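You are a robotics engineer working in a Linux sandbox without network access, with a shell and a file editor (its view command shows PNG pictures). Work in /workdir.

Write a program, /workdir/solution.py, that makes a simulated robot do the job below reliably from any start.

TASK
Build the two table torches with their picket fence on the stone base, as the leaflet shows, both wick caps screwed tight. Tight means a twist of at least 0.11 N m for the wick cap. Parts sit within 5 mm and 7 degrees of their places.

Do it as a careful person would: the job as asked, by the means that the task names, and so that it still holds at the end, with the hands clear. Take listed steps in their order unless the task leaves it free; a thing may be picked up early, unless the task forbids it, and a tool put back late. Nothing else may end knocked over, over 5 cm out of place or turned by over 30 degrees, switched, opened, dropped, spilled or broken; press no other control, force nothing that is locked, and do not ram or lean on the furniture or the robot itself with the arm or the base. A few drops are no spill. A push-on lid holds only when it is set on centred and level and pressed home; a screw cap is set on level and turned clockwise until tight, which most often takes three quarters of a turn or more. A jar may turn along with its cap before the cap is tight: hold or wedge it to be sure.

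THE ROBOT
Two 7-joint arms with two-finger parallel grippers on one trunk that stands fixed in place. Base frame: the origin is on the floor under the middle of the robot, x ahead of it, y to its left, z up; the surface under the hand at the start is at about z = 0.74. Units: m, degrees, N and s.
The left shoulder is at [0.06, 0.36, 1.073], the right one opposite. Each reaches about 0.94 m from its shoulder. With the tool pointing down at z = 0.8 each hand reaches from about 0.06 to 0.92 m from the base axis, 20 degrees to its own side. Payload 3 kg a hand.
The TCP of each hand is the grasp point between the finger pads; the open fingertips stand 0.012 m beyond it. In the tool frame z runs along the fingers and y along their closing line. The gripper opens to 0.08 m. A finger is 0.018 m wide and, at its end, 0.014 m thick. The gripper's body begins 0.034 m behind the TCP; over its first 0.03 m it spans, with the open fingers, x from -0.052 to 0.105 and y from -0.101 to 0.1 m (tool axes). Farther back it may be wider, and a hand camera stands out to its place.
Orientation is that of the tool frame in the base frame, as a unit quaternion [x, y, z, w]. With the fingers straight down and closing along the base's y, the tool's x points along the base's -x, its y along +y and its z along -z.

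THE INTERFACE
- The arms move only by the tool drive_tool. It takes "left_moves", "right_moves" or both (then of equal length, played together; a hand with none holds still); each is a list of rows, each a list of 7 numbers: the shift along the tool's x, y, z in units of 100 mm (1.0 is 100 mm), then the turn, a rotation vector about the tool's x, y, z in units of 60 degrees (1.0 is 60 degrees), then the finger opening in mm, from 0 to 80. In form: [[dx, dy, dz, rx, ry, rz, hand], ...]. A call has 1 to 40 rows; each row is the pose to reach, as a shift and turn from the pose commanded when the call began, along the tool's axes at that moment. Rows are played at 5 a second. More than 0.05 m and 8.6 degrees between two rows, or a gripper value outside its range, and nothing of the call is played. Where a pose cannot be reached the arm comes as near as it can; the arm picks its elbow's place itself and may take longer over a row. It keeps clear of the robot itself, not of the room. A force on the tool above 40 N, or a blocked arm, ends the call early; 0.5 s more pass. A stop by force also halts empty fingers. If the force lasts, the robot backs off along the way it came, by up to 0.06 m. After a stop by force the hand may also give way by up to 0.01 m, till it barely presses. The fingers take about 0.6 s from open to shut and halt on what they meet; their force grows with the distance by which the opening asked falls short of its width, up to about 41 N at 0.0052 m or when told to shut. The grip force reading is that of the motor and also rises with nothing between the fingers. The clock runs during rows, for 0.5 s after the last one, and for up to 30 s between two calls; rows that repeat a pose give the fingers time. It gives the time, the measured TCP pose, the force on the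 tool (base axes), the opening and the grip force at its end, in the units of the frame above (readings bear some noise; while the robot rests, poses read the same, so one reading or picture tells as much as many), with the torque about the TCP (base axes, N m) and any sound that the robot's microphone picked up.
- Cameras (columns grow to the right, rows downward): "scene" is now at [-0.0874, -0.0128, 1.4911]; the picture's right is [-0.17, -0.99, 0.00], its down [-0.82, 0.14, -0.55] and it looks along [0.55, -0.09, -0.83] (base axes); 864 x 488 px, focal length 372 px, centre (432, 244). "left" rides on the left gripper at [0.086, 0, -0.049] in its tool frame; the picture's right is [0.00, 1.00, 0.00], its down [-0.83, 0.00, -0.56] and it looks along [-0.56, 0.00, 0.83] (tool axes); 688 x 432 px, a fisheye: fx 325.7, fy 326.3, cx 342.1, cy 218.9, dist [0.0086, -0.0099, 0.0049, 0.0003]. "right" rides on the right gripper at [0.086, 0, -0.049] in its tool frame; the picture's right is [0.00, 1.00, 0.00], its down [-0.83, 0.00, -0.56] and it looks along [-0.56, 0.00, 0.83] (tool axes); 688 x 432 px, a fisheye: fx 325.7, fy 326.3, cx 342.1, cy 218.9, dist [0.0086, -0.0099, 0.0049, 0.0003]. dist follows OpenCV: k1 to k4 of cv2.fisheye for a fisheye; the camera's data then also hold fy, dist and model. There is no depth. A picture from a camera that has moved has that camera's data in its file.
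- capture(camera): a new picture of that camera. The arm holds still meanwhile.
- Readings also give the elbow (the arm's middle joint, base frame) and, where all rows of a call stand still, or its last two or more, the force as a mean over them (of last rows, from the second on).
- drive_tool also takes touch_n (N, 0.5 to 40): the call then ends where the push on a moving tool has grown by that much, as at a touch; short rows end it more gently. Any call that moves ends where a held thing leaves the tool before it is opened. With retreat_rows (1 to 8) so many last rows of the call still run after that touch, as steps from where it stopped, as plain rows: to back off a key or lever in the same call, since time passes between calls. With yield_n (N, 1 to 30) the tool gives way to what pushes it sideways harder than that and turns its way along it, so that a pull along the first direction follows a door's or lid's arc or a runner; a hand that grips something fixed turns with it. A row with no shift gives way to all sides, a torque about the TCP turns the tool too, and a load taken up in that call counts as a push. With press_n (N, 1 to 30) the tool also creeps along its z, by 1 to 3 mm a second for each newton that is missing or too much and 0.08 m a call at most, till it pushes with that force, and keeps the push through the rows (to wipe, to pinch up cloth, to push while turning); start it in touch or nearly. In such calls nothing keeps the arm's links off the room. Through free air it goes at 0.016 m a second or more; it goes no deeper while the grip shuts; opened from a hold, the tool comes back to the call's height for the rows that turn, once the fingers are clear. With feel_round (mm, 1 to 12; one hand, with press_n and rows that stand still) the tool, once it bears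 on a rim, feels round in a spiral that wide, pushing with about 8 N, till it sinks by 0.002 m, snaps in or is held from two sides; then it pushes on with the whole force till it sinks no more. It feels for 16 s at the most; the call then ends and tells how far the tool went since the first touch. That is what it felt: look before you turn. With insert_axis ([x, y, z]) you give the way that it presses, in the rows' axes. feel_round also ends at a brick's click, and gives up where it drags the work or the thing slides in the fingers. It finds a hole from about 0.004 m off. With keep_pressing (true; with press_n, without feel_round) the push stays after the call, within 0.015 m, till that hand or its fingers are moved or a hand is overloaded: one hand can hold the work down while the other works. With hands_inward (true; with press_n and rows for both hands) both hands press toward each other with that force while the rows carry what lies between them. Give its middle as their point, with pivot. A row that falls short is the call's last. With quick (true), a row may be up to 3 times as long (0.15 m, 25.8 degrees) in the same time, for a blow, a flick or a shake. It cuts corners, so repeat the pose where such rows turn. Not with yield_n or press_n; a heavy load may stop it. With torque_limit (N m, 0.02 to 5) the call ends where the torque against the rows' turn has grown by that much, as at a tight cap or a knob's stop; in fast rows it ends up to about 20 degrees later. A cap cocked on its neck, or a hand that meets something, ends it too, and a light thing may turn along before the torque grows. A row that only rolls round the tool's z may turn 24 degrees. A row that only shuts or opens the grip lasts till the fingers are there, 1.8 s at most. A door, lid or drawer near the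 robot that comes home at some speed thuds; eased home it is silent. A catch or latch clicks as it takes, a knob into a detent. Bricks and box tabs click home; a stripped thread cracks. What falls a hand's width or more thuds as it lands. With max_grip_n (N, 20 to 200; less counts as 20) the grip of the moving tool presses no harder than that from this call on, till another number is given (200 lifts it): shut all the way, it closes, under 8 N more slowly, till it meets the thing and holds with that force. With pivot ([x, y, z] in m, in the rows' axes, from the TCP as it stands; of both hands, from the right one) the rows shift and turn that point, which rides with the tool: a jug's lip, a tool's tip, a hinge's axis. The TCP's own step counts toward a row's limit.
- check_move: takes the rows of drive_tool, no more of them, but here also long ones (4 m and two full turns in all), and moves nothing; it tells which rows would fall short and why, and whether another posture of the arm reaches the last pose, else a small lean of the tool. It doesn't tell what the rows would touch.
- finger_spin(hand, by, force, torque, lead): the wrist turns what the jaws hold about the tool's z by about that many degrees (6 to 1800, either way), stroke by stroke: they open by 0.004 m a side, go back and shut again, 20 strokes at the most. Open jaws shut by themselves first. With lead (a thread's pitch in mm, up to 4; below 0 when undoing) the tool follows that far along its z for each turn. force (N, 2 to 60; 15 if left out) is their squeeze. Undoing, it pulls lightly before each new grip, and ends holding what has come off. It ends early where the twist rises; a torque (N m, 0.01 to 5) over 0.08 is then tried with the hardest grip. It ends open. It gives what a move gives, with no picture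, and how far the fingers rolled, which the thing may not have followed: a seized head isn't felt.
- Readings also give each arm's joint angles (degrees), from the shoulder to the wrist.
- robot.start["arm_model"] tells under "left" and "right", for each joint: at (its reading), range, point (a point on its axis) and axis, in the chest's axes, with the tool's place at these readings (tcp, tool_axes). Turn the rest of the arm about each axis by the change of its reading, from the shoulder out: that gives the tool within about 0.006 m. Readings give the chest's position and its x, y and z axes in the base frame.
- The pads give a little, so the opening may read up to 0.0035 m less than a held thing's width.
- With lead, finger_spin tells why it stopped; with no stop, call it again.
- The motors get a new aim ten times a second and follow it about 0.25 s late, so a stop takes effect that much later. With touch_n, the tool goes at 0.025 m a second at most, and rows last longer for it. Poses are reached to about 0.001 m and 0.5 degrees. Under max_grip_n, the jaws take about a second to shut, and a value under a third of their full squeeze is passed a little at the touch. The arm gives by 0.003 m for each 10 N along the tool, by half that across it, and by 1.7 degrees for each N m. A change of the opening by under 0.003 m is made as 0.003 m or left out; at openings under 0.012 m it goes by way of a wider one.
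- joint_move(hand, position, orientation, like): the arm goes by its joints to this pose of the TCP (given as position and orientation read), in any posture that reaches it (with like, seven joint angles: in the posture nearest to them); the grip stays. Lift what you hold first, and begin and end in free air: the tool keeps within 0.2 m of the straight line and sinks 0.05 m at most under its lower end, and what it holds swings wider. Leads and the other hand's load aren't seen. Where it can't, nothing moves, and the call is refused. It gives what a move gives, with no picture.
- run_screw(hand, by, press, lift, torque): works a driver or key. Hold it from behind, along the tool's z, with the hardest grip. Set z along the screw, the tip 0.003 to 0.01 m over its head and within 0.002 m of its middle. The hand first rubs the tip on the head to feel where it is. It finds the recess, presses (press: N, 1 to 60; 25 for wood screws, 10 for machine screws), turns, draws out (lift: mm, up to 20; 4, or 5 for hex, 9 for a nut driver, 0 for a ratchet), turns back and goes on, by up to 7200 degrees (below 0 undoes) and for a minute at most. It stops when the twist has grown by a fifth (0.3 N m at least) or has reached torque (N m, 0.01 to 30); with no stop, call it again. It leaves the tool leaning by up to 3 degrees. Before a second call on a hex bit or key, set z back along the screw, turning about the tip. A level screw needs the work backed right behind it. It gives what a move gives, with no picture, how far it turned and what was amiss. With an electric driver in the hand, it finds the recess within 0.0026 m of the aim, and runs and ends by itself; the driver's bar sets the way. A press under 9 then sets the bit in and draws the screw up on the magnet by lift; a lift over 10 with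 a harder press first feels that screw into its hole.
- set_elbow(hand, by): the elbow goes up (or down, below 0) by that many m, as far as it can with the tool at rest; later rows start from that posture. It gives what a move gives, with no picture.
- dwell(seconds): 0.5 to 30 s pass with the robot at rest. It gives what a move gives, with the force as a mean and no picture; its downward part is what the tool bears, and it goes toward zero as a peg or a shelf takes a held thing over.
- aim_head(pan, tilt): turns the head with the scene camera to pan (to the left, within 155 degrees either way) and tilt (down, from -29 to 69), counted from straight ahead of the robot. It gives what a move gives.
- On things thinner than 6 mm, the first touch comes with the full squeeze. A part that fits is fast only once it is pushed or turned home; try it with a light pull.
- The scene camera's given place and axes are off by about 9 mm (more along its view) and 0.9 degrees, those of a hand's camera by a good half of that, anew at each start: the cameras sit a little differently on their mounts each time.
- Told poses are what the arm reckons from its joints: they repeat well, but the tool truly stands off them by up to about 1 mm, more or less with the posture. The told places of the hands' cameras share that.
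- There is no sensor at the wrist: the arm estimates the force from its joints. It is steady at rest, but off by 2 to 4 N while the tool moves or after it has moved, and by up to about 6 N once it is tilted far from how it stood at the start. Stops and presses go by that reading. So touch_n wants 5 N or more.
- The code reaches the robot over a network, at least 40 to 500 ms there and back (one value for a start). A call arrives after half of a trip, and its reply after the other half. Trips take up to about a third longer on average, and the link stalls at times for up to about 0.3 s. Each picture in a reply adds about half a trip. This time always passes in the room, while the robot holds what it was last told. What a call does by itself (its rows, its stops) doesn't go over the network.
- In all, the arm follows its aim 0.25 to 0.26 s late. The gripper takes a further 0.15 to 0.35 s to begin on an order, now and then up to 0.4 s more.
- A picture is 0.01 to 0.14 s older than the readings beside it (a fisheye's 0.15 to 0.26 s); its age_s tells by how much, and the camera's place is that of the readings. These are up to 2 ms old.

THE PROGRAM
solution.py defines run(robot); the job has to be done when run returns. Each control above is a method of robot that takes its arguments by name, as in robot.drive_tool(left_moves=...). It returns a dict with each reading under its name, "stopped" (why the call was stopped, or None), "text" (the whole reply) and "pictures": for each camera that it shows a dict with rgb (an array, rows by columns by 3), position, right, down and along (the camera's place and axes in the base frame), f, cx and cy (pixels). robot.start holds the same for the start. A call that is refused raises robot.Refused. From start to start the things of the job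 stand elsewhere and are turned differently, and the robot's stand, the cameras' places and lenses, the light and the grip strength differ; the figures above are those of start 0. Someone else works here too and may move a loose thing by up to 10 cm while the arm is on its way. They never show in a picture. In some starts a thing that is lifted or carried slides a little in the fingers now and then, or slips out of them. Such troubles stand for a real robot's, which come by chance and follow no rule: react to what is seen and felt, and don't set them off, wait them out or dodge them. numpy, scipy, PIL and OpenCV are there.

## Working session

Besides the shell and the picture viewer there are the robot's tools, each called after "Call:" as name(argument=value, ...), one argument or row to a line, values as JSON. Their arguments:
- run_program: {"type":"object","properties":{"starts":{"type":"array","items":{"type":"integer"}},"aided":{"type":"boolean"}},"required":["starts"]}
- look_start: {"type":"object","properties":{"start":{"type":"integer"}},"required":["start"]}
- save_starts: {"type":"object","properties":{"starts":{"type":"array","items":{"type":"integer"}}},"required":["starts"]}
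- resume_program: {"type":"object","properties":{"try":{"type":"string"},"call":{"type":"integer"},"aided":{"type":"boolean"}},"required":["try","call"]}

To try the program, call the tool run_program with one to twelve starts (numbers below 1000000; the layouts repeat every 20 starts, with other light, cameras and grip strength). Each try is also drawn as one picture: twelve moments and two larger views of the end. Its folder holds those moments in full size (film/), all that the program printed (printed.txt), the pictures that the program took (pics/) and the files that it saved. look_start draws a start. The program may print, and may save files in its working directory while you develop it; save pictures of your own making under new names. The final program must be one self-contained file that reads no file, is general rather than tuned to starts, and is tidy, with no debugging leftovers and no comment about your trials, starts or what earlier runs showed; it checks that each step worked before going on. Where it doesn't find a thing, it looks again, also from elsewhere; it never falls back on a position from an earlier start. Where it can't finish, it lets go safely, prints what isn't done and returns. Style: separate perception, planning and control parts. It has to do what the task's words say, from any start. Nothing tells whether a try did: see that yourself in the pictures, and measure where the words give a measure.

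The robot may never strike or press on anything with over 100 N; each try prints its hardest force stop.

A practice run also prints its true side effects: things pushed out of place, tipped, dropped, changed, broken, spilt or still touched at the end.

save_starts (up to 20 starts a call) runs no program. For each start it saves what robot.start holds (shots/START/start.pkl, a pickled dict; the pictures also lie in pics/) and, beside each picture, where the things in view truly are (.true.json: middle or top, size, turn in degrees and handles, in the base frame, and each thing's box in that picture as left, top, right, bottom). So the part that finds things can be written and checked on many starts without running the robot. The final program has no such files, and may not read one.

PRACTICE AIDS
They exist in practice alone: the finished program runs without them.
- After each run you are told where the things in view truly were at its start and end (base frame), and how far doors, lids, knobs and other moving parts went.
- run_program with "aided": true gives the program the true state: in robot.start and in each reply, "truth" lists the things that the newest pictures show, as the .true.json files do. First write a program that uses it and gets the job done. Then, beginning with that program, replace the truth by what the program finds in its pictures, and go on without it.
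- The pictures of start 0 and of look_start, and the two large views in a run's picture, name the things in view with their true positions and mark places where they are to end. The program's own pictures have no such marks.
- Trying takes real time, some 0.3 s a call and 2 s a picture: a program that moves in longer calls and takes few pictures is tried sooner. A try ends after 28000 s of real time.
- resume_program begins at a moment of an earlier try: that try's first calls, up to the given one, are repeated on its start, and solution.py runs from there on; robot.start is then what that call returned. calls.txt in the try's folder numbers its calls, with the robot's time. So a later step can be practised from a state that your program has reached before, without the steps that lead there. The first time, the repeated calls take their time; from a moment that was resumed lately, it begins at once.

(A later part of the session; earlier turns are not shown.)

```bash
cd /workdir; cat src/60_body.py src/65_plan.py
```

```text
# ======================================================================== planning

DOWN = np.diag([-1.0, 1.0, -1.0])
STEP, TURN = 0.047, 8.2
JOINT_MARGIN, JOINT_STEP = 8, 4
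ELBOW_RADIUS = 0.12


@dataclass(frozen=True, eq=False)
class Stance:
    """A pose of the tool. The camera looks toward yaw, and pitch tips the fingers that way."""
    place: np.ndarray
    yaw: float = 0.0
    pitch: float = 0.0

    @cached_property
    def frame(self):
        frame = placed(self.place, self.yaw)
        frame[:3, :3] = frame[:3, :3] @ Rotation.from_euler("y", -self.pitch, degrees=True).as_matrix() @ DOWN
        return frame

    @staticmethod
    def of(frame, near):
        """The stance of a tool's frame, with its yaw counted to lie near the given one."""
        yaw = near + wrapped(np.degrees(np.arctan2(-frame[0, 1], frame[1, 1])) - near)
        ahead, _, up = placed((0, 0, 0), -yaw)[:3, :3] @ frame[:3, 2]
        return Stance(frame[:3, 3].copy(), yaw, np.degrees(np.arctan2(ahead, -up)))

    @property
    def steep(self):
        return abs(self.pitch) > 30

    def at(self, height):
        return replace(self, place=np.r_[self.place[:2], height])

    def raised(self, rise):
        return self.at(self.place[2] + rise)

    def hover(self):
        """Where the hand looks at a thing before it comes round it in this stance."""
        back = replace(self, place=self.place - 0.06 * (abs(self.pitch) > 20) * self.frame[:3, 2])
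        return back.at(max(self.place[2] + 0.085, TABLE + 0.12))

    def way_out(self, height):
        """The stances through which a thing that is taken in this one is lifted to a height."""
        free = self.raised(0.02 if self.steep else 0.04)
        backward = [free, self.hover().at(free.place[2] + 0.005)] if abs(self.pitch) > 20 else []
        return [*backward, self.hover().at(height)]


def glide(start, end, step=STEP, turn=TURN):
    """Frames on the straight way from one frame to another, without the first."""
    shift = end[:3, 3] - start[:3, 3]
    twist = Rotation.from_matrix(start[:3, :3].T @ end[:3, :3]).as_rotvec()
    count = int(np.ceil(max(length(shift) / step, np.degrees(length(twist)) / turn, 1e-6)))
    shares = np.arange(1, count + 1)[:, None] / count
    frames = np.tile(start, (count, 1, 1))
    frames[:, :3, 3] += shares * shift
    frames[:, :3, :3] = start[:3, :3] @ Rotation.from_rotvec(shares * twist).as_matrix()
    return list(frames)


def route(stances, start=None, step=STEP):
    """Frames on the way through the stances, turning the way their yaws count."""
    frames = [stances[0].frame if start is None else start]
    for a, b in zip(stances, stances[1:]):
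        legs = max(1, int(np.ceil(abs(b.yaw - a.yaw) / 90)))
        for share in np.arange(1, legs + 1) / legs:
            mix = [x + share * (y - x) for x, y in ((a.place, b.place), (a.yaw, b.yaw), (a.pitch, b.pitch))]
            frames += glide(frames[-1], Stance(*mix).frame, step)
    return frames[1:]


@cache
def hand_boxes(opening=None):
    """The hand as boxes in the tool's frame, each a frame and half sizes; with an opening, the fingers too."""
    spans = [((-0.033, 0.033), (-0.102, 0.102), (-0.130, -0.034)),
             ((-0.052, 0.000), (-0.018, 0.018), (-0.105, -0.034)),
             ((-0.046, 0.046), (-0.085, 0.085), (-0.160, -0.100)),
             ((0.000, 0.110), (-0.023, 0.023), (-0.115, -0.063))]
    for side in (-1, 1) if opening else ():
        inner = side * (opening / 2 + 0.002)
        spans += [((-0.009, 0.009), (inner, inner + side * 0.016), (-0.012, 0.0135)),
                  ((-0.011, 0.011), (inner, inner + side * 0.028), (-0.036, -0.012))]
    camera = nudge(np.array([0.0925, 0, -0.0585, 0, np.radians(-34), 0]))
    return [(placed(np.mean(span, axis=1)), np.ptp(span, axis=1) / 2) for span in spans] + [
        (camera, np.array([0.022, 0.022, 0.012]))]


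class Kinematics:
    """One arm's joints, and how they follow the tool: by the least change at each step."""

    def __init__(self, start, hand):
        model = start["arm_model"][hand]
        chest, origin = np.array(start["chest axes"]).T, np.array(start["chest position"])
        self.rest, self.range = np.array(model["at"]), np.array(model["range"])
        self.points = np.array(model["point"]) @ chest.T + origin
        self.axes = np.array(model["axis"]) @ chest.T
        self.axes /= length(self.axes)[:, None]
        self.crosses = np.cross(np.eye(3), self.axes[:, None])
        self.tool = placed(chest @ model["tcp"] + origin)
        self.tool[:3, :3] = Rotation.from_matrix(chest @ np.array(model["tool_axes"]).T).as_matrix()

    def forward(self, joints):
        """The tool's frame, and a point and the axis of each joint."""
        angles = np.radians(joints - self.rest)[:, None, None]
        turns = np.eye(3) + np.sin(angles) * self.crosses + (1 - np.cos(angles)) * self.crosses @ self.crosses
        links = np.tile(np.eye(4), (7, 1, 1))
        links[:, :3, :3] = turns
        links[:, :3, 3] = self.points - np.einsum("nij,nj->ni", turns, self.points)
        for i in range(1, 7):
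            links[i] = links[i - 1] @ links[i]
        points = np.einsum("nij,nj->ni", links[:, :3, :3], self.points) + links[:, :3, 3]
        return links[6] @ self.tool, points, np.einsum("nij,nj->ni", links[:, :3, :3], self.axes)

    def track(self, joints, frames):
        """The joints at each of the frames, as far as the arm gets without a lurch."""
        low, high = self.range.T
        for frame in frames:
            free = np.ones((7, 1))
            for _ in range(9):
                tool, points, axes = self.forward(joints)
                turn = frame[:3, :3] @ tool[:3, :3].T
                miss = np.r_[frame[:3, 3] - tool[:3, 3], (turn - turn.T)[[2, 0, 1], [1, 2, 0]] / 2]
                if length(miss) < 0.002:
                    break
                rates = free * np.c_[np.cross(axes, tool[:3, 3] - points), axes]
                change = np.degrees(rates @ np.linalg.solve(rates.T @ rates + 1e-5 * np.eye(6), miss))
                joints = joints + change / max(1, np.abs(change[:6]).max() / JOINT_STEP)
                if not low[6] <= joints[6] <= high[6]:
                    joints[6], free[6] = np.clip(joints[6], low[6], high[6]), 0
            if length(miss) >= 0.002 or self.room(joints)[:6].min() < JOINT_MARGIN or joints[3] < 45:
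                return
            yield joints

    def follow(self, joints, frames):
        """The joints at each of the frames, or None where the arm would not get through them."""
        postures = list(self.track(joints, frames))
        return postures if len(postures) == len(frames) else None

    def room(self, joints):
        return np.minimum(joints - self.range[:, 0], self.range[:, 1] - joints)

    def steps_within(self, joints, frames, sides):
        """Through how many of the frames the elbow keeps off the walls at these sides."""
        for count, posture in enumerate(self.track(joints, frames)):
            if not sides[0] + ELBOW_RADIUS < self.forward(posture)[1][3, 1] < sides[1] - ELBOW_RADIUS:
                return count
        return len(frames)

    def reaches(self, frame):
        """A quick test that the pose is not too far from the shoulder."""
        along = frame[:3, 2]
        flange = frame[:3, 3] - 0.207 * along - self.points[0]
        return np.hypot(flange @ along, length(np.cross(flange, along)) - 0.088) < 0.71

    def body(self, joints):
        """The tool's frame, and the arm from the elbow to the flange as balls (x, y, z, radius)."""
        tool, points, axes = self.forward(joints)
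        elbow, wrist = points[3], points[4]
        balls = [np.r_[elbow + share * (wrist - elbow), radius]
                 for share, radius in ((0.3, 0.08), (0.55, 0.085), (0.8, 0.08), (1, 0.06))]
        for side in (-1, 1):
            balls += [np.r_[elbow + side * 0.06 * axes[3], 0.06], np.r_[wrist + side * 0.08 * axes[5], 0.05]]
        balls += [np.r_[apply(tool, (0, 0, -back)), 0.048] for back in (0.17, 0.21, 0.25)]
        return tool, np.array(balls)


class Obstacles:
    """What the robot keeps clear of: balls (x, y, z, radius), the table and the walls at its sides."""

    def __init__(self, balls, sides):
        self.balls, self.sides = balls[np.argsort(-balls[:, 2] - balls[:, 3])], sides
        self.tops = self.balls[:, 2] + self.balls[:, 3]

    def from_hand(self, frame, boxes):
        near = self.balls[length(self.balls[:, :3] - frame[:3, 3]) - self.balls[:, 3] < 0.21]
        gaps = [0.1]
        for box, half in boxes:
            box = frame @ box
            extent = np.abs(box[:3, :3]) @ half
            gaps += [box[1, 3] - extent[1] - self.sides[0], self.sides[1] - box[1, 3] - extent[1],
                     (box[2, 3] - extent[2] - TABLE) * (2 if half.max() > 0.02 else 5)]
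            if len(near):
                outside = np.abs((near[:, :3] - box[:3, 3]) @ box[:3, :3]) - half
                gaps.append((length(np.maximum(outside, 0)) - near[:, 3]).min())
        return min(gaps)

    def from_arm(self, balls):
        lowest = (balls[:, 2] - balls[:, 3]).min()
        high = self.balls[:np.count_nonzero(self.tops > lowest - 0.03)]
        return min((balls[:, 1] - balls[:, 3] - self.sides[0]).min(), (self.sides[1] - balls[:, 1] - balls[:, 3]).min(),
                   (cdist(balls[:, :3], high[:, :3]) - balls[:, 3:] - high[:, 3]).min(initial=lowest - TABLE))
SIDES = {"left": 1, "right": -1}
TRAVEL_Z = 1.055
TIGHTEST_GAP, ARM_DOUBT = 0.003, 0.005
# The hand's pitches for a standing part, for a fallen one, and for one under the torches.
PITCHES = (0, 12, -12, 24, -24)
MORE_PITCHES = (*PITCHES, -36, -45)
ALL_PITCHES = (*MORE_PITCHES, 36, -57, -69, -81)
# A hand that lies nearly level comes no closer to the table with its TCP.
LEVEL_HAND_Z = TABLE + 0.029
AROUND = range(0, 360, 15)
MOST_TRIES, HOPELESS = 120, 20
# The holding hand takes the canister by its fingertips just over the basket, and slopes up a little,
# so that the fingers on the cap pass over its fingers and in front of its body.
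HOLD_Z, HOLD_PITCH, HOLD_SHORT, HOLD_WAY = TABLE + 0.225, 94, 0.007, 0.065
SCREW_Z, STROKE = TABLE + 0.2495, 180
# Bearings at which a level hand can take a canister, each with a posture of the arm near it.
FROM_SIDE, FROM_FRONT = (20, 10, -10, 135, 100, 85, -150), (60, 42, -30, 95, -143, 43, -185)
HOLDS = ((90, FROM_SIDE), (75, FROM_SIDE), (12, FROM_FRONT), (4, FROM_FRONT))
# Where the left hand looks from: x and y from the stone, z, yaw and pitch. The right hand mirrors it.
STATIONS = ((0, 0.35, 1.08, 0, -20), (-0.03, 0.35, 1.06, -70, 0), (-0.03, 0.10, 0.99, -80, 0),
            (-0.07, 0.04, 0.97, 0, 0), (-0.03, 0.04, 1.03, 55, 0))
MORE_STATIONS = ((-0.03, 0.30, 1.06, 35, 0), (-0.06, 0.20, 1.06, 0, 10), (0, 0.20, 1.08, -110, 0), (0, 0.12, 1.08, 0, -20))


def park_stance(hand, stone):
    return Stance(np.array([min(stone[0] + 0.02, 0.55), stone[1] + 0.35 * SIDES[hand], 1.08]))


def survey_stances(hand, middle, stations, lowest):
    side = SIDES[hand]
    return [Stance(np.array([np.clip(middle[0] + x, 0.42, 0.66), middle[1] + side * y, max(z, lowest)]), side * yaw, pitch)
            for x, y, z, yaw, pitch in stations]


def gap_cost(gap):
    return np.inf if gap < TIGHTEST_GAP else 4 * max(0.0, 1 - gap / 0.025) ** 2


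def facing(hand, place, yaw, pitch):
    """A stance, with its yaw counted within the turn that the hand's wrist can make."""
    middle = -55 * SIDES[hand]
    return Stance(place, middle + wrapped(yaw - middle), pitch)


@dataclass(eq=False)
class Grasp:
    """A hand round a thing. Its yaw differs from the thing's heading by side, and by skew till the fingers shut."""
    hand: str
    thing: Thing
    stance: Stance
    opening: float
    side: float
    skew: float
    tightness: float
    approach: "Way" = None


@dataclass
class Way:
    """A way through the air, with the joints at its end."""
    cost: float
    joints: np.ndarray = None
    stances: list = None


@dataclass
class Transfer:
    """How a hand takes a thing to where it is the goal."""
    grasp: Grasp
    goal: Thing
    release: Stance
    carry: list
    cost: float


@dataclass
class Screwing:
    """How one hand holds a canister, lying level, while the other turns its cap from above."""
    holder: str
    postures: list
    high: Stance
    ready: Stance
    hold: Stance
    turner: str
    grip: Stance


class Planner:
    """Chooses hands, grips and ways, by playing them through on the arms' kinematics."""

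    def __init__(self, arms, world):
        self.world = world
        self.kinematics = {hand: arm.kinematics for hand, arm in arms.items()}
        self.park = {hand: arm.park for hand, arm in arms.items()}
        self.parked = {hand: arm.parked for hand, arm in arms.items()}

    def obstacles(self, hand, things):
        other = opposite(hand)
        gripper = [np.r_[self.park[other].place + (0, y, 0.07), 0.05] for y in (-0.06, 0, 0.06)]
        balls = [self.world.room, self.kinematics[other].body(self.parked[other])[1], gripper]
        return Obstacles(np.concatenate(balls + [thing.balls() for thing in things]), self.world.sides)

    def play(self, hand, joints, stances, obstacles, boxes):
        """The cost of going through the stances, and the joints at their end."""
        postures = self.kinematics[hand].follow(joints, route(stances))
        return (np.inf, None) if postures is None else (self.cost(hand, postures, obstacles, boxes), postures[-1])

    def cost(self, hand, postures, obstacles, boxes):
        kinematics, gap = self.kinematics[hand], np.inf
        for joints in postures:
            tool, balls = kinematics.body(joints)
            gap = min(gap, obstacles.from_arm(balls) - ARM_DOUBT, obstacles.from_hand(tool, boxes))
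        return gap_cost(gap) + max(0.0, 1 - kinematics.room(np.array(postures))[:, 6].min() / JOINT_MARGIN)

    def fly(self, hand, joints, start, ends, obstacles, boxes):
        """The better way from a stance to those in ends: straight, or round by the robot's side."""
        nearest = min(start.place[0], ends[0].place[0], self.world.stone.place[0] - 0.05)
        detour = [replace(stance, place=np.r_[nearest, stance.place[1:]]) for stance in (start, ends[0])]
        best = Way(np.inf)
        for extra, via in ((0.0, []), (0.2, detour)):
            if best.cost > extra:
                cost, reached = self.play(hand, joints, [start, *via, *ends], obstacles, boxes)
                best = min(best, Way(cost + extra, reached, [*via, ends[0]]), key=lambda way: way.cost)
        return best

    def tightness(self, hand, stance, obstacles, boxes):
        """The cost of having the hand in a stance."""
        if not self.kinematics[hand].reaches(stance.at(TRAVEL_Z).frame):
            return np.inf
        return gap_cost(min(obstacles.from_hand(stance.raised(rise).frame, boxes) for rise in (0, 0.02)))

    def grasps(self, thing, others, count=None):
        """The ways for a hand to be round the thing, at so many of its grips. One that has fallen may be taken askew."""
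        found, itself = [], Obstacles(thing.balls(), self.world.sides)
        pitches = ALL_PITCHES if self.world.on_stone(thing) else MORE_PITCHES if thing.fallen else PITCHES
        for hand in SIDES:
            obstacles = self.obstacles(hand, others)
            for place, offset, pitch in product(thing.grips()[:count], AROUND if thing.kind.round else (90, 270), pitches):
                stance = facing(hand, place, thing.heading + offset, pitch)
                opening = round(thing.span(stance.frame) + 0.014, 3) if thing.fallen else thing.kind.opening
                tightness = self.tightness(hand, stance, obstacles, hand_boxes(opening)) if opening <= 0.08 else np.inf
                if tightness < np.inf and itself.from_hand(stance.frame, hand_boxes()) > TIGHTEST_GAP:
                    side = 180 * (90 < offset <= 270) if thing.fallen else offset
                    found.append(Grasp(hand, thing, stance, opening, side, abs(wrapped(offset - side)), tightness))
        return sorted(found, key=lambda grasp: grasp.tightness)

    def approach(self, grasp, obstacles):
        if grasp.approach is None:
            hand, stance, hover = grasp.hand, grasp.stance, grasp.stance.hover()
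            dip = [hover.at(TRAVEL_Z), hover, stance.raised(0.015), stance, *stance.way_out(TRAVEL_Z)]
            grasp.approach = self.fly(hand, self.parked[hand], self.park[hand], dip, obstacles, hand_boxes(grasp.opening))
        return grasp.approach

    def pairs(self, grasps, goal, obstacles):
        """Each grasp with each release that suits it, and with the least cost and the awkwardness of the pair.

        The hand pitches on the way by as much as a fallen thing is to be tipped up.
        """
        @cache
        def releases(hand, place, yaws, pitch):
            stances = [facing(hand, np.array(place), yaw, pitch) for yaw in yaws]
            return [(self.tightness(hand, stance, obstacles[hand], hand_boxes()), stance) for stance in stances]

        for grasp in grasps:
            hand, thing, first = grasp.hand, grasp.thing, grasp.stance
            tip = thing.fallen * round(lean_of(thing.frame) - lean_of(goal.frame), 1)
            if tip and grasp.skew > 15:
                continue
            x, y, z = apply(goal.frame @ np.linalg.inv(thing.frame), first.place)
            yaws = AROUND if thing.kind.round and (tip or not thing.fallen) else (goal.heading + grasp.side,)
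            for tightness, last in releases(hand, (x, y, max(z, LEVEL_HAND_Z * (abs(tip) > 45))), yaws,
                                            first.pitch + (tip if grasp.side else -tip)):
                awkward = ((abs(first.pitch) + abs(last.pitch) - abs(tip) + grasp.skew) / 40
                           + (abs(first.yaw) + abs(last.yaw) + abs(last.yaw - first.yaw) / 2) / 400
                           + length(thing.place - self.park[hand].place))
                yield grasp.tightness + tightness + awkward, awkward, grasp, last

    def transfer(self, grasps, goal, others):
        """The best way to take a thing to the goal by one of the grasps and past the other things, or None."""
        best, bound, tries = None, np.inf, Counter()
        obstacles = {hand: self.obstacles(hand, others) for hand in SIDES}
        for least, cost, grasp, release in sorted(self.pairs(grasps, goal, obstacles), key=lambda pair: pair[0]):
            if least >= bound - 0.1 or tries.total() >= MOST_TRIES:
                break
            hand = grasp.hand
            if tries[release] > 1 or (cost := cost + self.approach(grasp, obstacles[hand]).cost) >= bound:
                continue
            tries[release] += 1
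            carry = self.fly(hand, grasp.approach.joints, grasp.approach.stances[-1], self.dip(release),
                             obstacles[hand], hand_boxes())
            if (cost := cost + carry.cost) >= bound:
                continue
            retreat = self.fly(hand, carry.joints, carry.stances[-1], [self.park[hand]],
                               obstacles[hand], hand_boxes(grasp.opening))
            if (cost := cost + retreat.cost) < bound:
                best, bound = Transfer(grasp, goal, release, carry.stances, cost), cost
        return best

    def lowest_carry(self, plan, joints, others):
        """The plan's carry at the least height at which the hand and its load pass freely."""
        hand, thing, start = plan.grasp.hand, plan.grasp.thing, plan.grasp.stance
        obstacles, corners = self.obstacles(hand, others), thing.shape.corners
        load = thing.gripped(start.frame) @ placed((corners.max(axis=0) + corners.min(axis=0)) / 2)
        boxes = [*hand_boxes(thing.kind.width), (load, np.ptp(corners, axis=0) / 2)]
        for height in np.arange(max(start.place[2], plan.release.place[2]) + 0.025, TRAVEL_Z, 0.015):
            way = [stance.at(height) for stance in (start.hover(), *plan.carry)]
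            postures = self.kinematics[hand].follow(joints, route([start, *start.way_out(height), *way[1:]]))
            if postures and self.cost(hand, postures[-len(route(way)) - 1:], obstacles, boxes) < 0.3:
                if self.play(hand, postures[-1], [way[-1], *self.dip(plan.release)[1:]], obstacles, hand_boxes())[0] < plan.cost:
                    return way[1:]
        return plan.carry

    def to_seat(self, thing, y, others):
        """The best way for a part straight to its seat, or None."""
        if thing.fallen and thing.kind.most_tip:
            return None
        grasps = [grasp for grasp in self.grasps(thing, others, 1) if not (grasp.stance.steep and thing.kind.most_tip)]
        return self.transfer(grasps, Thing(thing.kind, self.world.seat(thing.kind, y)), others)

    def foresee(self, thing, y, others):
        """The cost of a part's way to its seat once the earlier parts are built in."""
        earlier = SEATS[:SEATS.index((thing.kind, y))]
        loose = [other for other in others if other.kind not in dict(earlier)]
        plan = self.to_seat(thing, y, loose + [Thing(kind, self.world.seat(kind, at)) for kind, at in earlier])
        return plan.cost if plan else HOPELESS

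    def will_fit(self, thing, y, others):
        return self.foresee(thing, y, others) < (5 if thing.fallen else 3.5)

    def choose(self, things, y):
        """The best way for one of two like parts to a seat, with an eye to the way that it leaves the other; or None."""
        def both(plan):
            later = [(other, at) for other in things for at in TORCHES.values() if other is not plan.grasp.thing and at < y]
            return plan.cost + sum(self.foresee(other, at, self.world.others(other)) for other, at in later)

        return min(filter(None, (self.to_seat(thing, y, self.world.others(thing)) for thing in things)), key=both, default=None)

    def way_home(self, hand, joints, start):
        """How a hand gets from a stance to its park: the stances to fly by, or else the postures to swing through."""
        obstacles, boxes = self.obstacles(hand, self.world.others()), hand_boxes(0.08)
        way = self.fly(hand, joints, start, [self.park[hand]], obstacles, boxes)
        swing = np.linspace(joints, self.parked[hand], 25)
        if way.cost > 0.5 and way.cost > 0.5 + self.cost(hand, swing, obstacles, boxes):
            return [], swing[8::8]
        return (way.stances or [])[:-1], []

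    def spots(self, thing, others):
        """Free spots on the table: the best on the thing's side of the stone, then those on the other."""
        table = self.world.table[::23]
        table = table[np.abs(table - self.world.middle)[:, 1] < 0.42]
        gaps = np.minimum(self.world.apart(table, others), KDTree(self.world.room[:, :2]).query(table)[0])
        merit = np.minimum(gaps, 0.12) + 0.3 * np.minimum(self.world.apart(table, [self.world.stone]), 0.14)
        merit -= 0.1 * length(table - thing.place[:2])
        same_side = (table[:, 1] > self.world.middle[1]) == (thing.place[1] > self.world.middle[1])
        for own in [True] * 7 + [False] * 4:
            spot = table[np.where(same_side == own, merit, -np.inf).argmax()]
            merit[length(table - spot) < 0.06] = -np.inf
            yield spot

    def is_free(self, thing, others):
        balls = thing.balls()
        room = self.world.room[self.world.room[:, 2] < TABLE + 0.1]
        return min(self.world.apart(balls, others).min(), cdist(balls[::5, :2], room[:, :2]).min(initial=1)) > 0.02

    def stand(self, thing, grasps, spot, turn, others):
        """The ways to stand the thing at a spot; a cane stands on either end."""
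        lean = lean_of(thing.frame)
        if thing.fallen and not thing.kind.most_tip:
            return []
        tips = (lean, lean - 180) if thing.kind is CANE and lean > 60 else (min(lean, thing.kind.most_tip),)
        return list(filter(None, (self.transfer(grasps, thing.set_on(spot, turn, tip), others) for tip in tips)))

    def ready(self, thing, y, others):
        """A way to stand a part on a spot from which it can be taken to its seat, or None.

        Failing that, a fallen part is laid on such a spot, turned so that the next grip can set it upright.
        """
        grasps, good, plans = self.grasps(thing, others), [], []
        obstacles = {hand: self.obstacles(hand, others) for hand in SIDES}
        if not any(self.approach(grasp, obstacles[grasp.hand]).cost < np.inf for grasp in grasps):
            return None
        for spot, turn in product(self.spots(thing, others), [0] if thing.kind.round else range(0, 360, 90)):
            there = thing.set_on(spot, turn).upright()
            if len(plans) < 3 and self.is_free(there, others) and self.will_fit(there, y, others):
                good.append(spot)
                plans += self.stand(thing, grasps, spot, turn, others)
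        if plans:
            return min(plans, key=lambda plan: plan.cost)
        for spot, turn in product(good if thing.fallen else (), range(0, 360, 45)):
            there = thing.set_on(spot, turn)
            if self.is_free(there, others) and (plan := self.transfer(grasps, there, others)):
                if self.will_fit(there, y, others) or self.stand(there, self.grasps(there, others), spot, 0, others):
                    return plan
        return None

    @staticmethod
    def dip(stance):
        above = stance.at(TRAVEL_Z)
        return [above, stance.raised(0.03), stance, above]

    def screwing(self, place, others):
        """The best way to hold the canister at this place and turn its cap, or None."""
        best, least, body = None, np.inf, hand_boxes()
        for holder, (bearing, like) in product(SIDES, HOLDS):
            turner, yaw = opposite(holder), -SIDES[holder] * bearing
            kinematics, obstacles = self.kinematics[holder], self.obstacles(holder, others)
            ahead = placed((0, 0, 0), yaw)[:3, 0]
            hold, ready = (Stance(np.r_[place[:2], HOLD_Z] - short * ahead, yaw, HOLD_PITCH)
                           for short in (HOLD_SHORT, HOLD_SHORT + HOLD_WAY))
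            high = ready.raised(0.16)
            postures = kinematics.follow(np.array(like, float), glide(kinematics.forward(like)[0], high.frame))
            if postures is None:
                continue
            swing = np.linspace(self.parked[holder], postures[-1], 25)
            grip = Stance(np.r_[place[:2], SCREW_Z], -SIDES[turner] * 30)
            stroke = replace(grip, yaw=grip.yaw - SIDES[turner] * STROKE)
            cost = (abs(bearing - 90) / 30 + self.cost(holder, swing, obstacles, body)
                    + self.play(holder, swing[-1], [high, ready, hold], obstacles, body)[0]
                    + self.play(turner, self.parked[turner], [self.park[turner], grip.raised(0.045), grip, stroke],
                                self.obstacles(turner, others), body)[0])
            if cost < least:
                best, least = Screwing(holder, list(swing[::8]), high, ready, hold, turner, grip), cost
        return best


def opposite(hand):
    return "left" if hand == "right" else "right"
```

```bash
cd /workdir; cat src/70_control.py
```

```text
# ======================================================================== control

TOUCH = 6
FULL_GRIP = 200
# The fingers press with their whole force when they are asked for this much less than a thing's width.
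SQUEEZE = 0.007
PARKED_LIKE = np.array([-25.0, -15, 25, 135, 5, 60, 0])


class Arm:
    """Moves one arm, and takes pictures with its camera."""

    def __init__(self, robot, hand):
        self.robot, self.hand, self.reading = robot, hand, robot.start
        self.kinematics = Kinematics(robot.start, hand)
        self.opening, self.mount = self.width, None
        self.park, self.parked, self.sides = None, None, (-np.inf, np.inf)

    @property
    def frame(self):
        frame = placed(self.reading[f"{self.hand}_position"])
        frame[:3, :3] = Rotation.from_quat(self.reading[f"{self.hand}_orientation"]).as_matrix()
        return frame

    @property
    def joints(self):
        return np.array(self.reading[f"{self.hand}_joint angles"])

    @property
    def width(self):
        return self.reading[f"{self.hand}_width"]

    @property
    def stance(self):
        joints = self.joints
        stance = Stance.of(self.frame, SIDES[self.hand] * (joints[6] - joints[0] - joints[2]))
        return facing(self.hand, stance.place, stance.yaw, stance.pitch) if abs(stance.pitch) > 70 else stance

    def call(self, control, **arguments):
        """Gives an order to the robot; tells why it was stopped, or None."""
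        try:
            self.reading = getattr(self.robot, control)(**arguments)
        except self.robot.Refused as refusal:
            raise Trouble(f"the robot refused {control}: {refusal}") from refusal
        if "left the tool" in (self.reading["stopped"] or ""):
            self.opening += 0.02
        return self.reading["stopped"]

    def row(self, frame):
        step = np.linalg.inv(self.frame) @ frame
        turn = Rotation.from_matrix(step[:3, :3]).as_rotvec(degrees=True)
        return [*(10 * step[:3, 3]).tolist(), *(turn / 60).tolist(), min(80.0, 1000 * self.opening)]

    def free_rows(self, frames):
        """How many of the frames can be run now. An elbow that would swing out to a wall is raised first."""
        if self.kinematics.steps_within(self.joints, frames, self.sides) < min(3, len(frames)):
            self.call("set_elbow", hand=self.hand, by=0.15)
        return max(3, self.kinematics.steps_within(self.joints, frames, self.sides))

    def drive(self, frames, **options):
        """Takes the tool through the frames and lets it settle; tells why it was stopped, or None."""
        frames = [*frames, frames[-1], frames[-1]]
        while frames:
            frames[:1], rows = glide(self.frame, frames[0]), []
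            most = self.free_rows(frames[:40])
            while frames and len(rows) < most and (not rows or length(rows[-1][3:6]) < 2.5):
                last = frames.pop(0)
                rows.append(self.row(last))
            stopped = self.call("drive_tool", **{f"{self.hand}_moves": rows}, **options)
            if stopped:
                return stopped
            if len(glide(self.frame, last, 0.008, 4)) > 1:
                raise Trouble(f"the {self.hand} arm fell short")
        return None

    def move(self, frames, **options):
        stopped = self.drive(frames, **options)
        if stopped:
            raise Trouble(stopped)

    def fly(self, *stances):
        self.move(route([self.stance, *stances], self.frame))

    def slide(self, frame, step=0.015):
        self.move(glide(self.frame, frame, step, 4))

    def lift(self, rise, step=0.015):
        self.slide(placed(rise * UP) @ self.frame, step)

    def feel(self, *legs):
        """Goes gently along legs, each a frame and a step; tells whether it ended at a touch.

        The force is read from the joints, so only a touch that comes twice at one place counts.
        """
        frames, touched = [self.frame], None
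        for frame, step in legs:
            frames += glide(frames[-1], frame, step, 1)
        while len(frames) > 1 and (stopped := self.drive(frames[1:], touch_n=TOUCH)):
            if "as much as was asked" not in stopped:
                raise Trouble(stopped)
            here = self.frame[:3, 3]
            if touched is not None and length(here - touched) < 0.004:
                return True
            touched, frames = here, frames[length(np.array(frames)[:, :3, 3] - here).argmin():]
        return False

    def set_fingers(self, opening, force=FULL_GRIP):
        self.opening = opening
        self.move([self.frame], max_grip_n=force)

    @property
    def loaded(self):
        return self.width - self.opening > 0.0018

    def grasp(self, kind, square=True):
        """Shuts the fingers on a part of this kind; its width is known if they take it square."""
        self.set_fingers(max(0.0, kind.width - SQUEEZE) * square)
        if not self.loaded or square and abs(self.width - kind.width) > 0.005:
            raise Trouble(f"the fingers did not close on the {kind.name}")

    def swing(self, postures):
        """Goes through the postures by the joints."""
        for joints in postures:
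            frame = self.kinematics.forward(joints)[0]
            stopped = self.call("joint_move", hand=self.hand, position=frame[:3, 3].tolist(), like=joints.tolist(),
                                orientation=Rotation.from_matrix(frame[:3, :3]).as_quat().tolist())
            if stopped:
                raise Trouble(stopped)

    def set_park(self, stance):
        self.park = stance
        way = glide(self.kinematics.forward(PARKED_LIKE)[0], stance.frame)
        self.parked = self.kinematics.follow(PARKED_LIKE, way)[-1]

    def go_park(self, *via):
        """Goes out of the way, into a posture that keeps the elbow off the wall."""
        self.fly(*via, self.park)
        if np.abs(self.joints - self.parked).max() > 7:
            self.swing([self.parked])

    def look(self):
        picture = self.robot.capture(camera=self.hand)["pictures"][self.hand]
        view = View(picture, self.frame, [(fingers_shape(round(self.width, 3)), self.frame)])
        if self.mount is not None:
            view.correct(self.mount)
        return view

    def screw(self):
        """Turns a cap down by a stroke; tells whether the twist rose as at a tight cap."""
        self.call("finger_spin", hand=self.hand, by=STROKE, force=20, torque=0.15, lead=2.5)
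        self.opening = self.width
        return "twist at the wrist rose" in self.reading["text"]


def look_ahead(robot, head=None):
    """A view of the scene camera, with the head first turned to a pan and tilt if they are given."""
    if head:
        robot.aim_head(pan=head[0], tilt=head[1])
    return View(robot.capture(camera="scene")["pictures"]["scene"])
```

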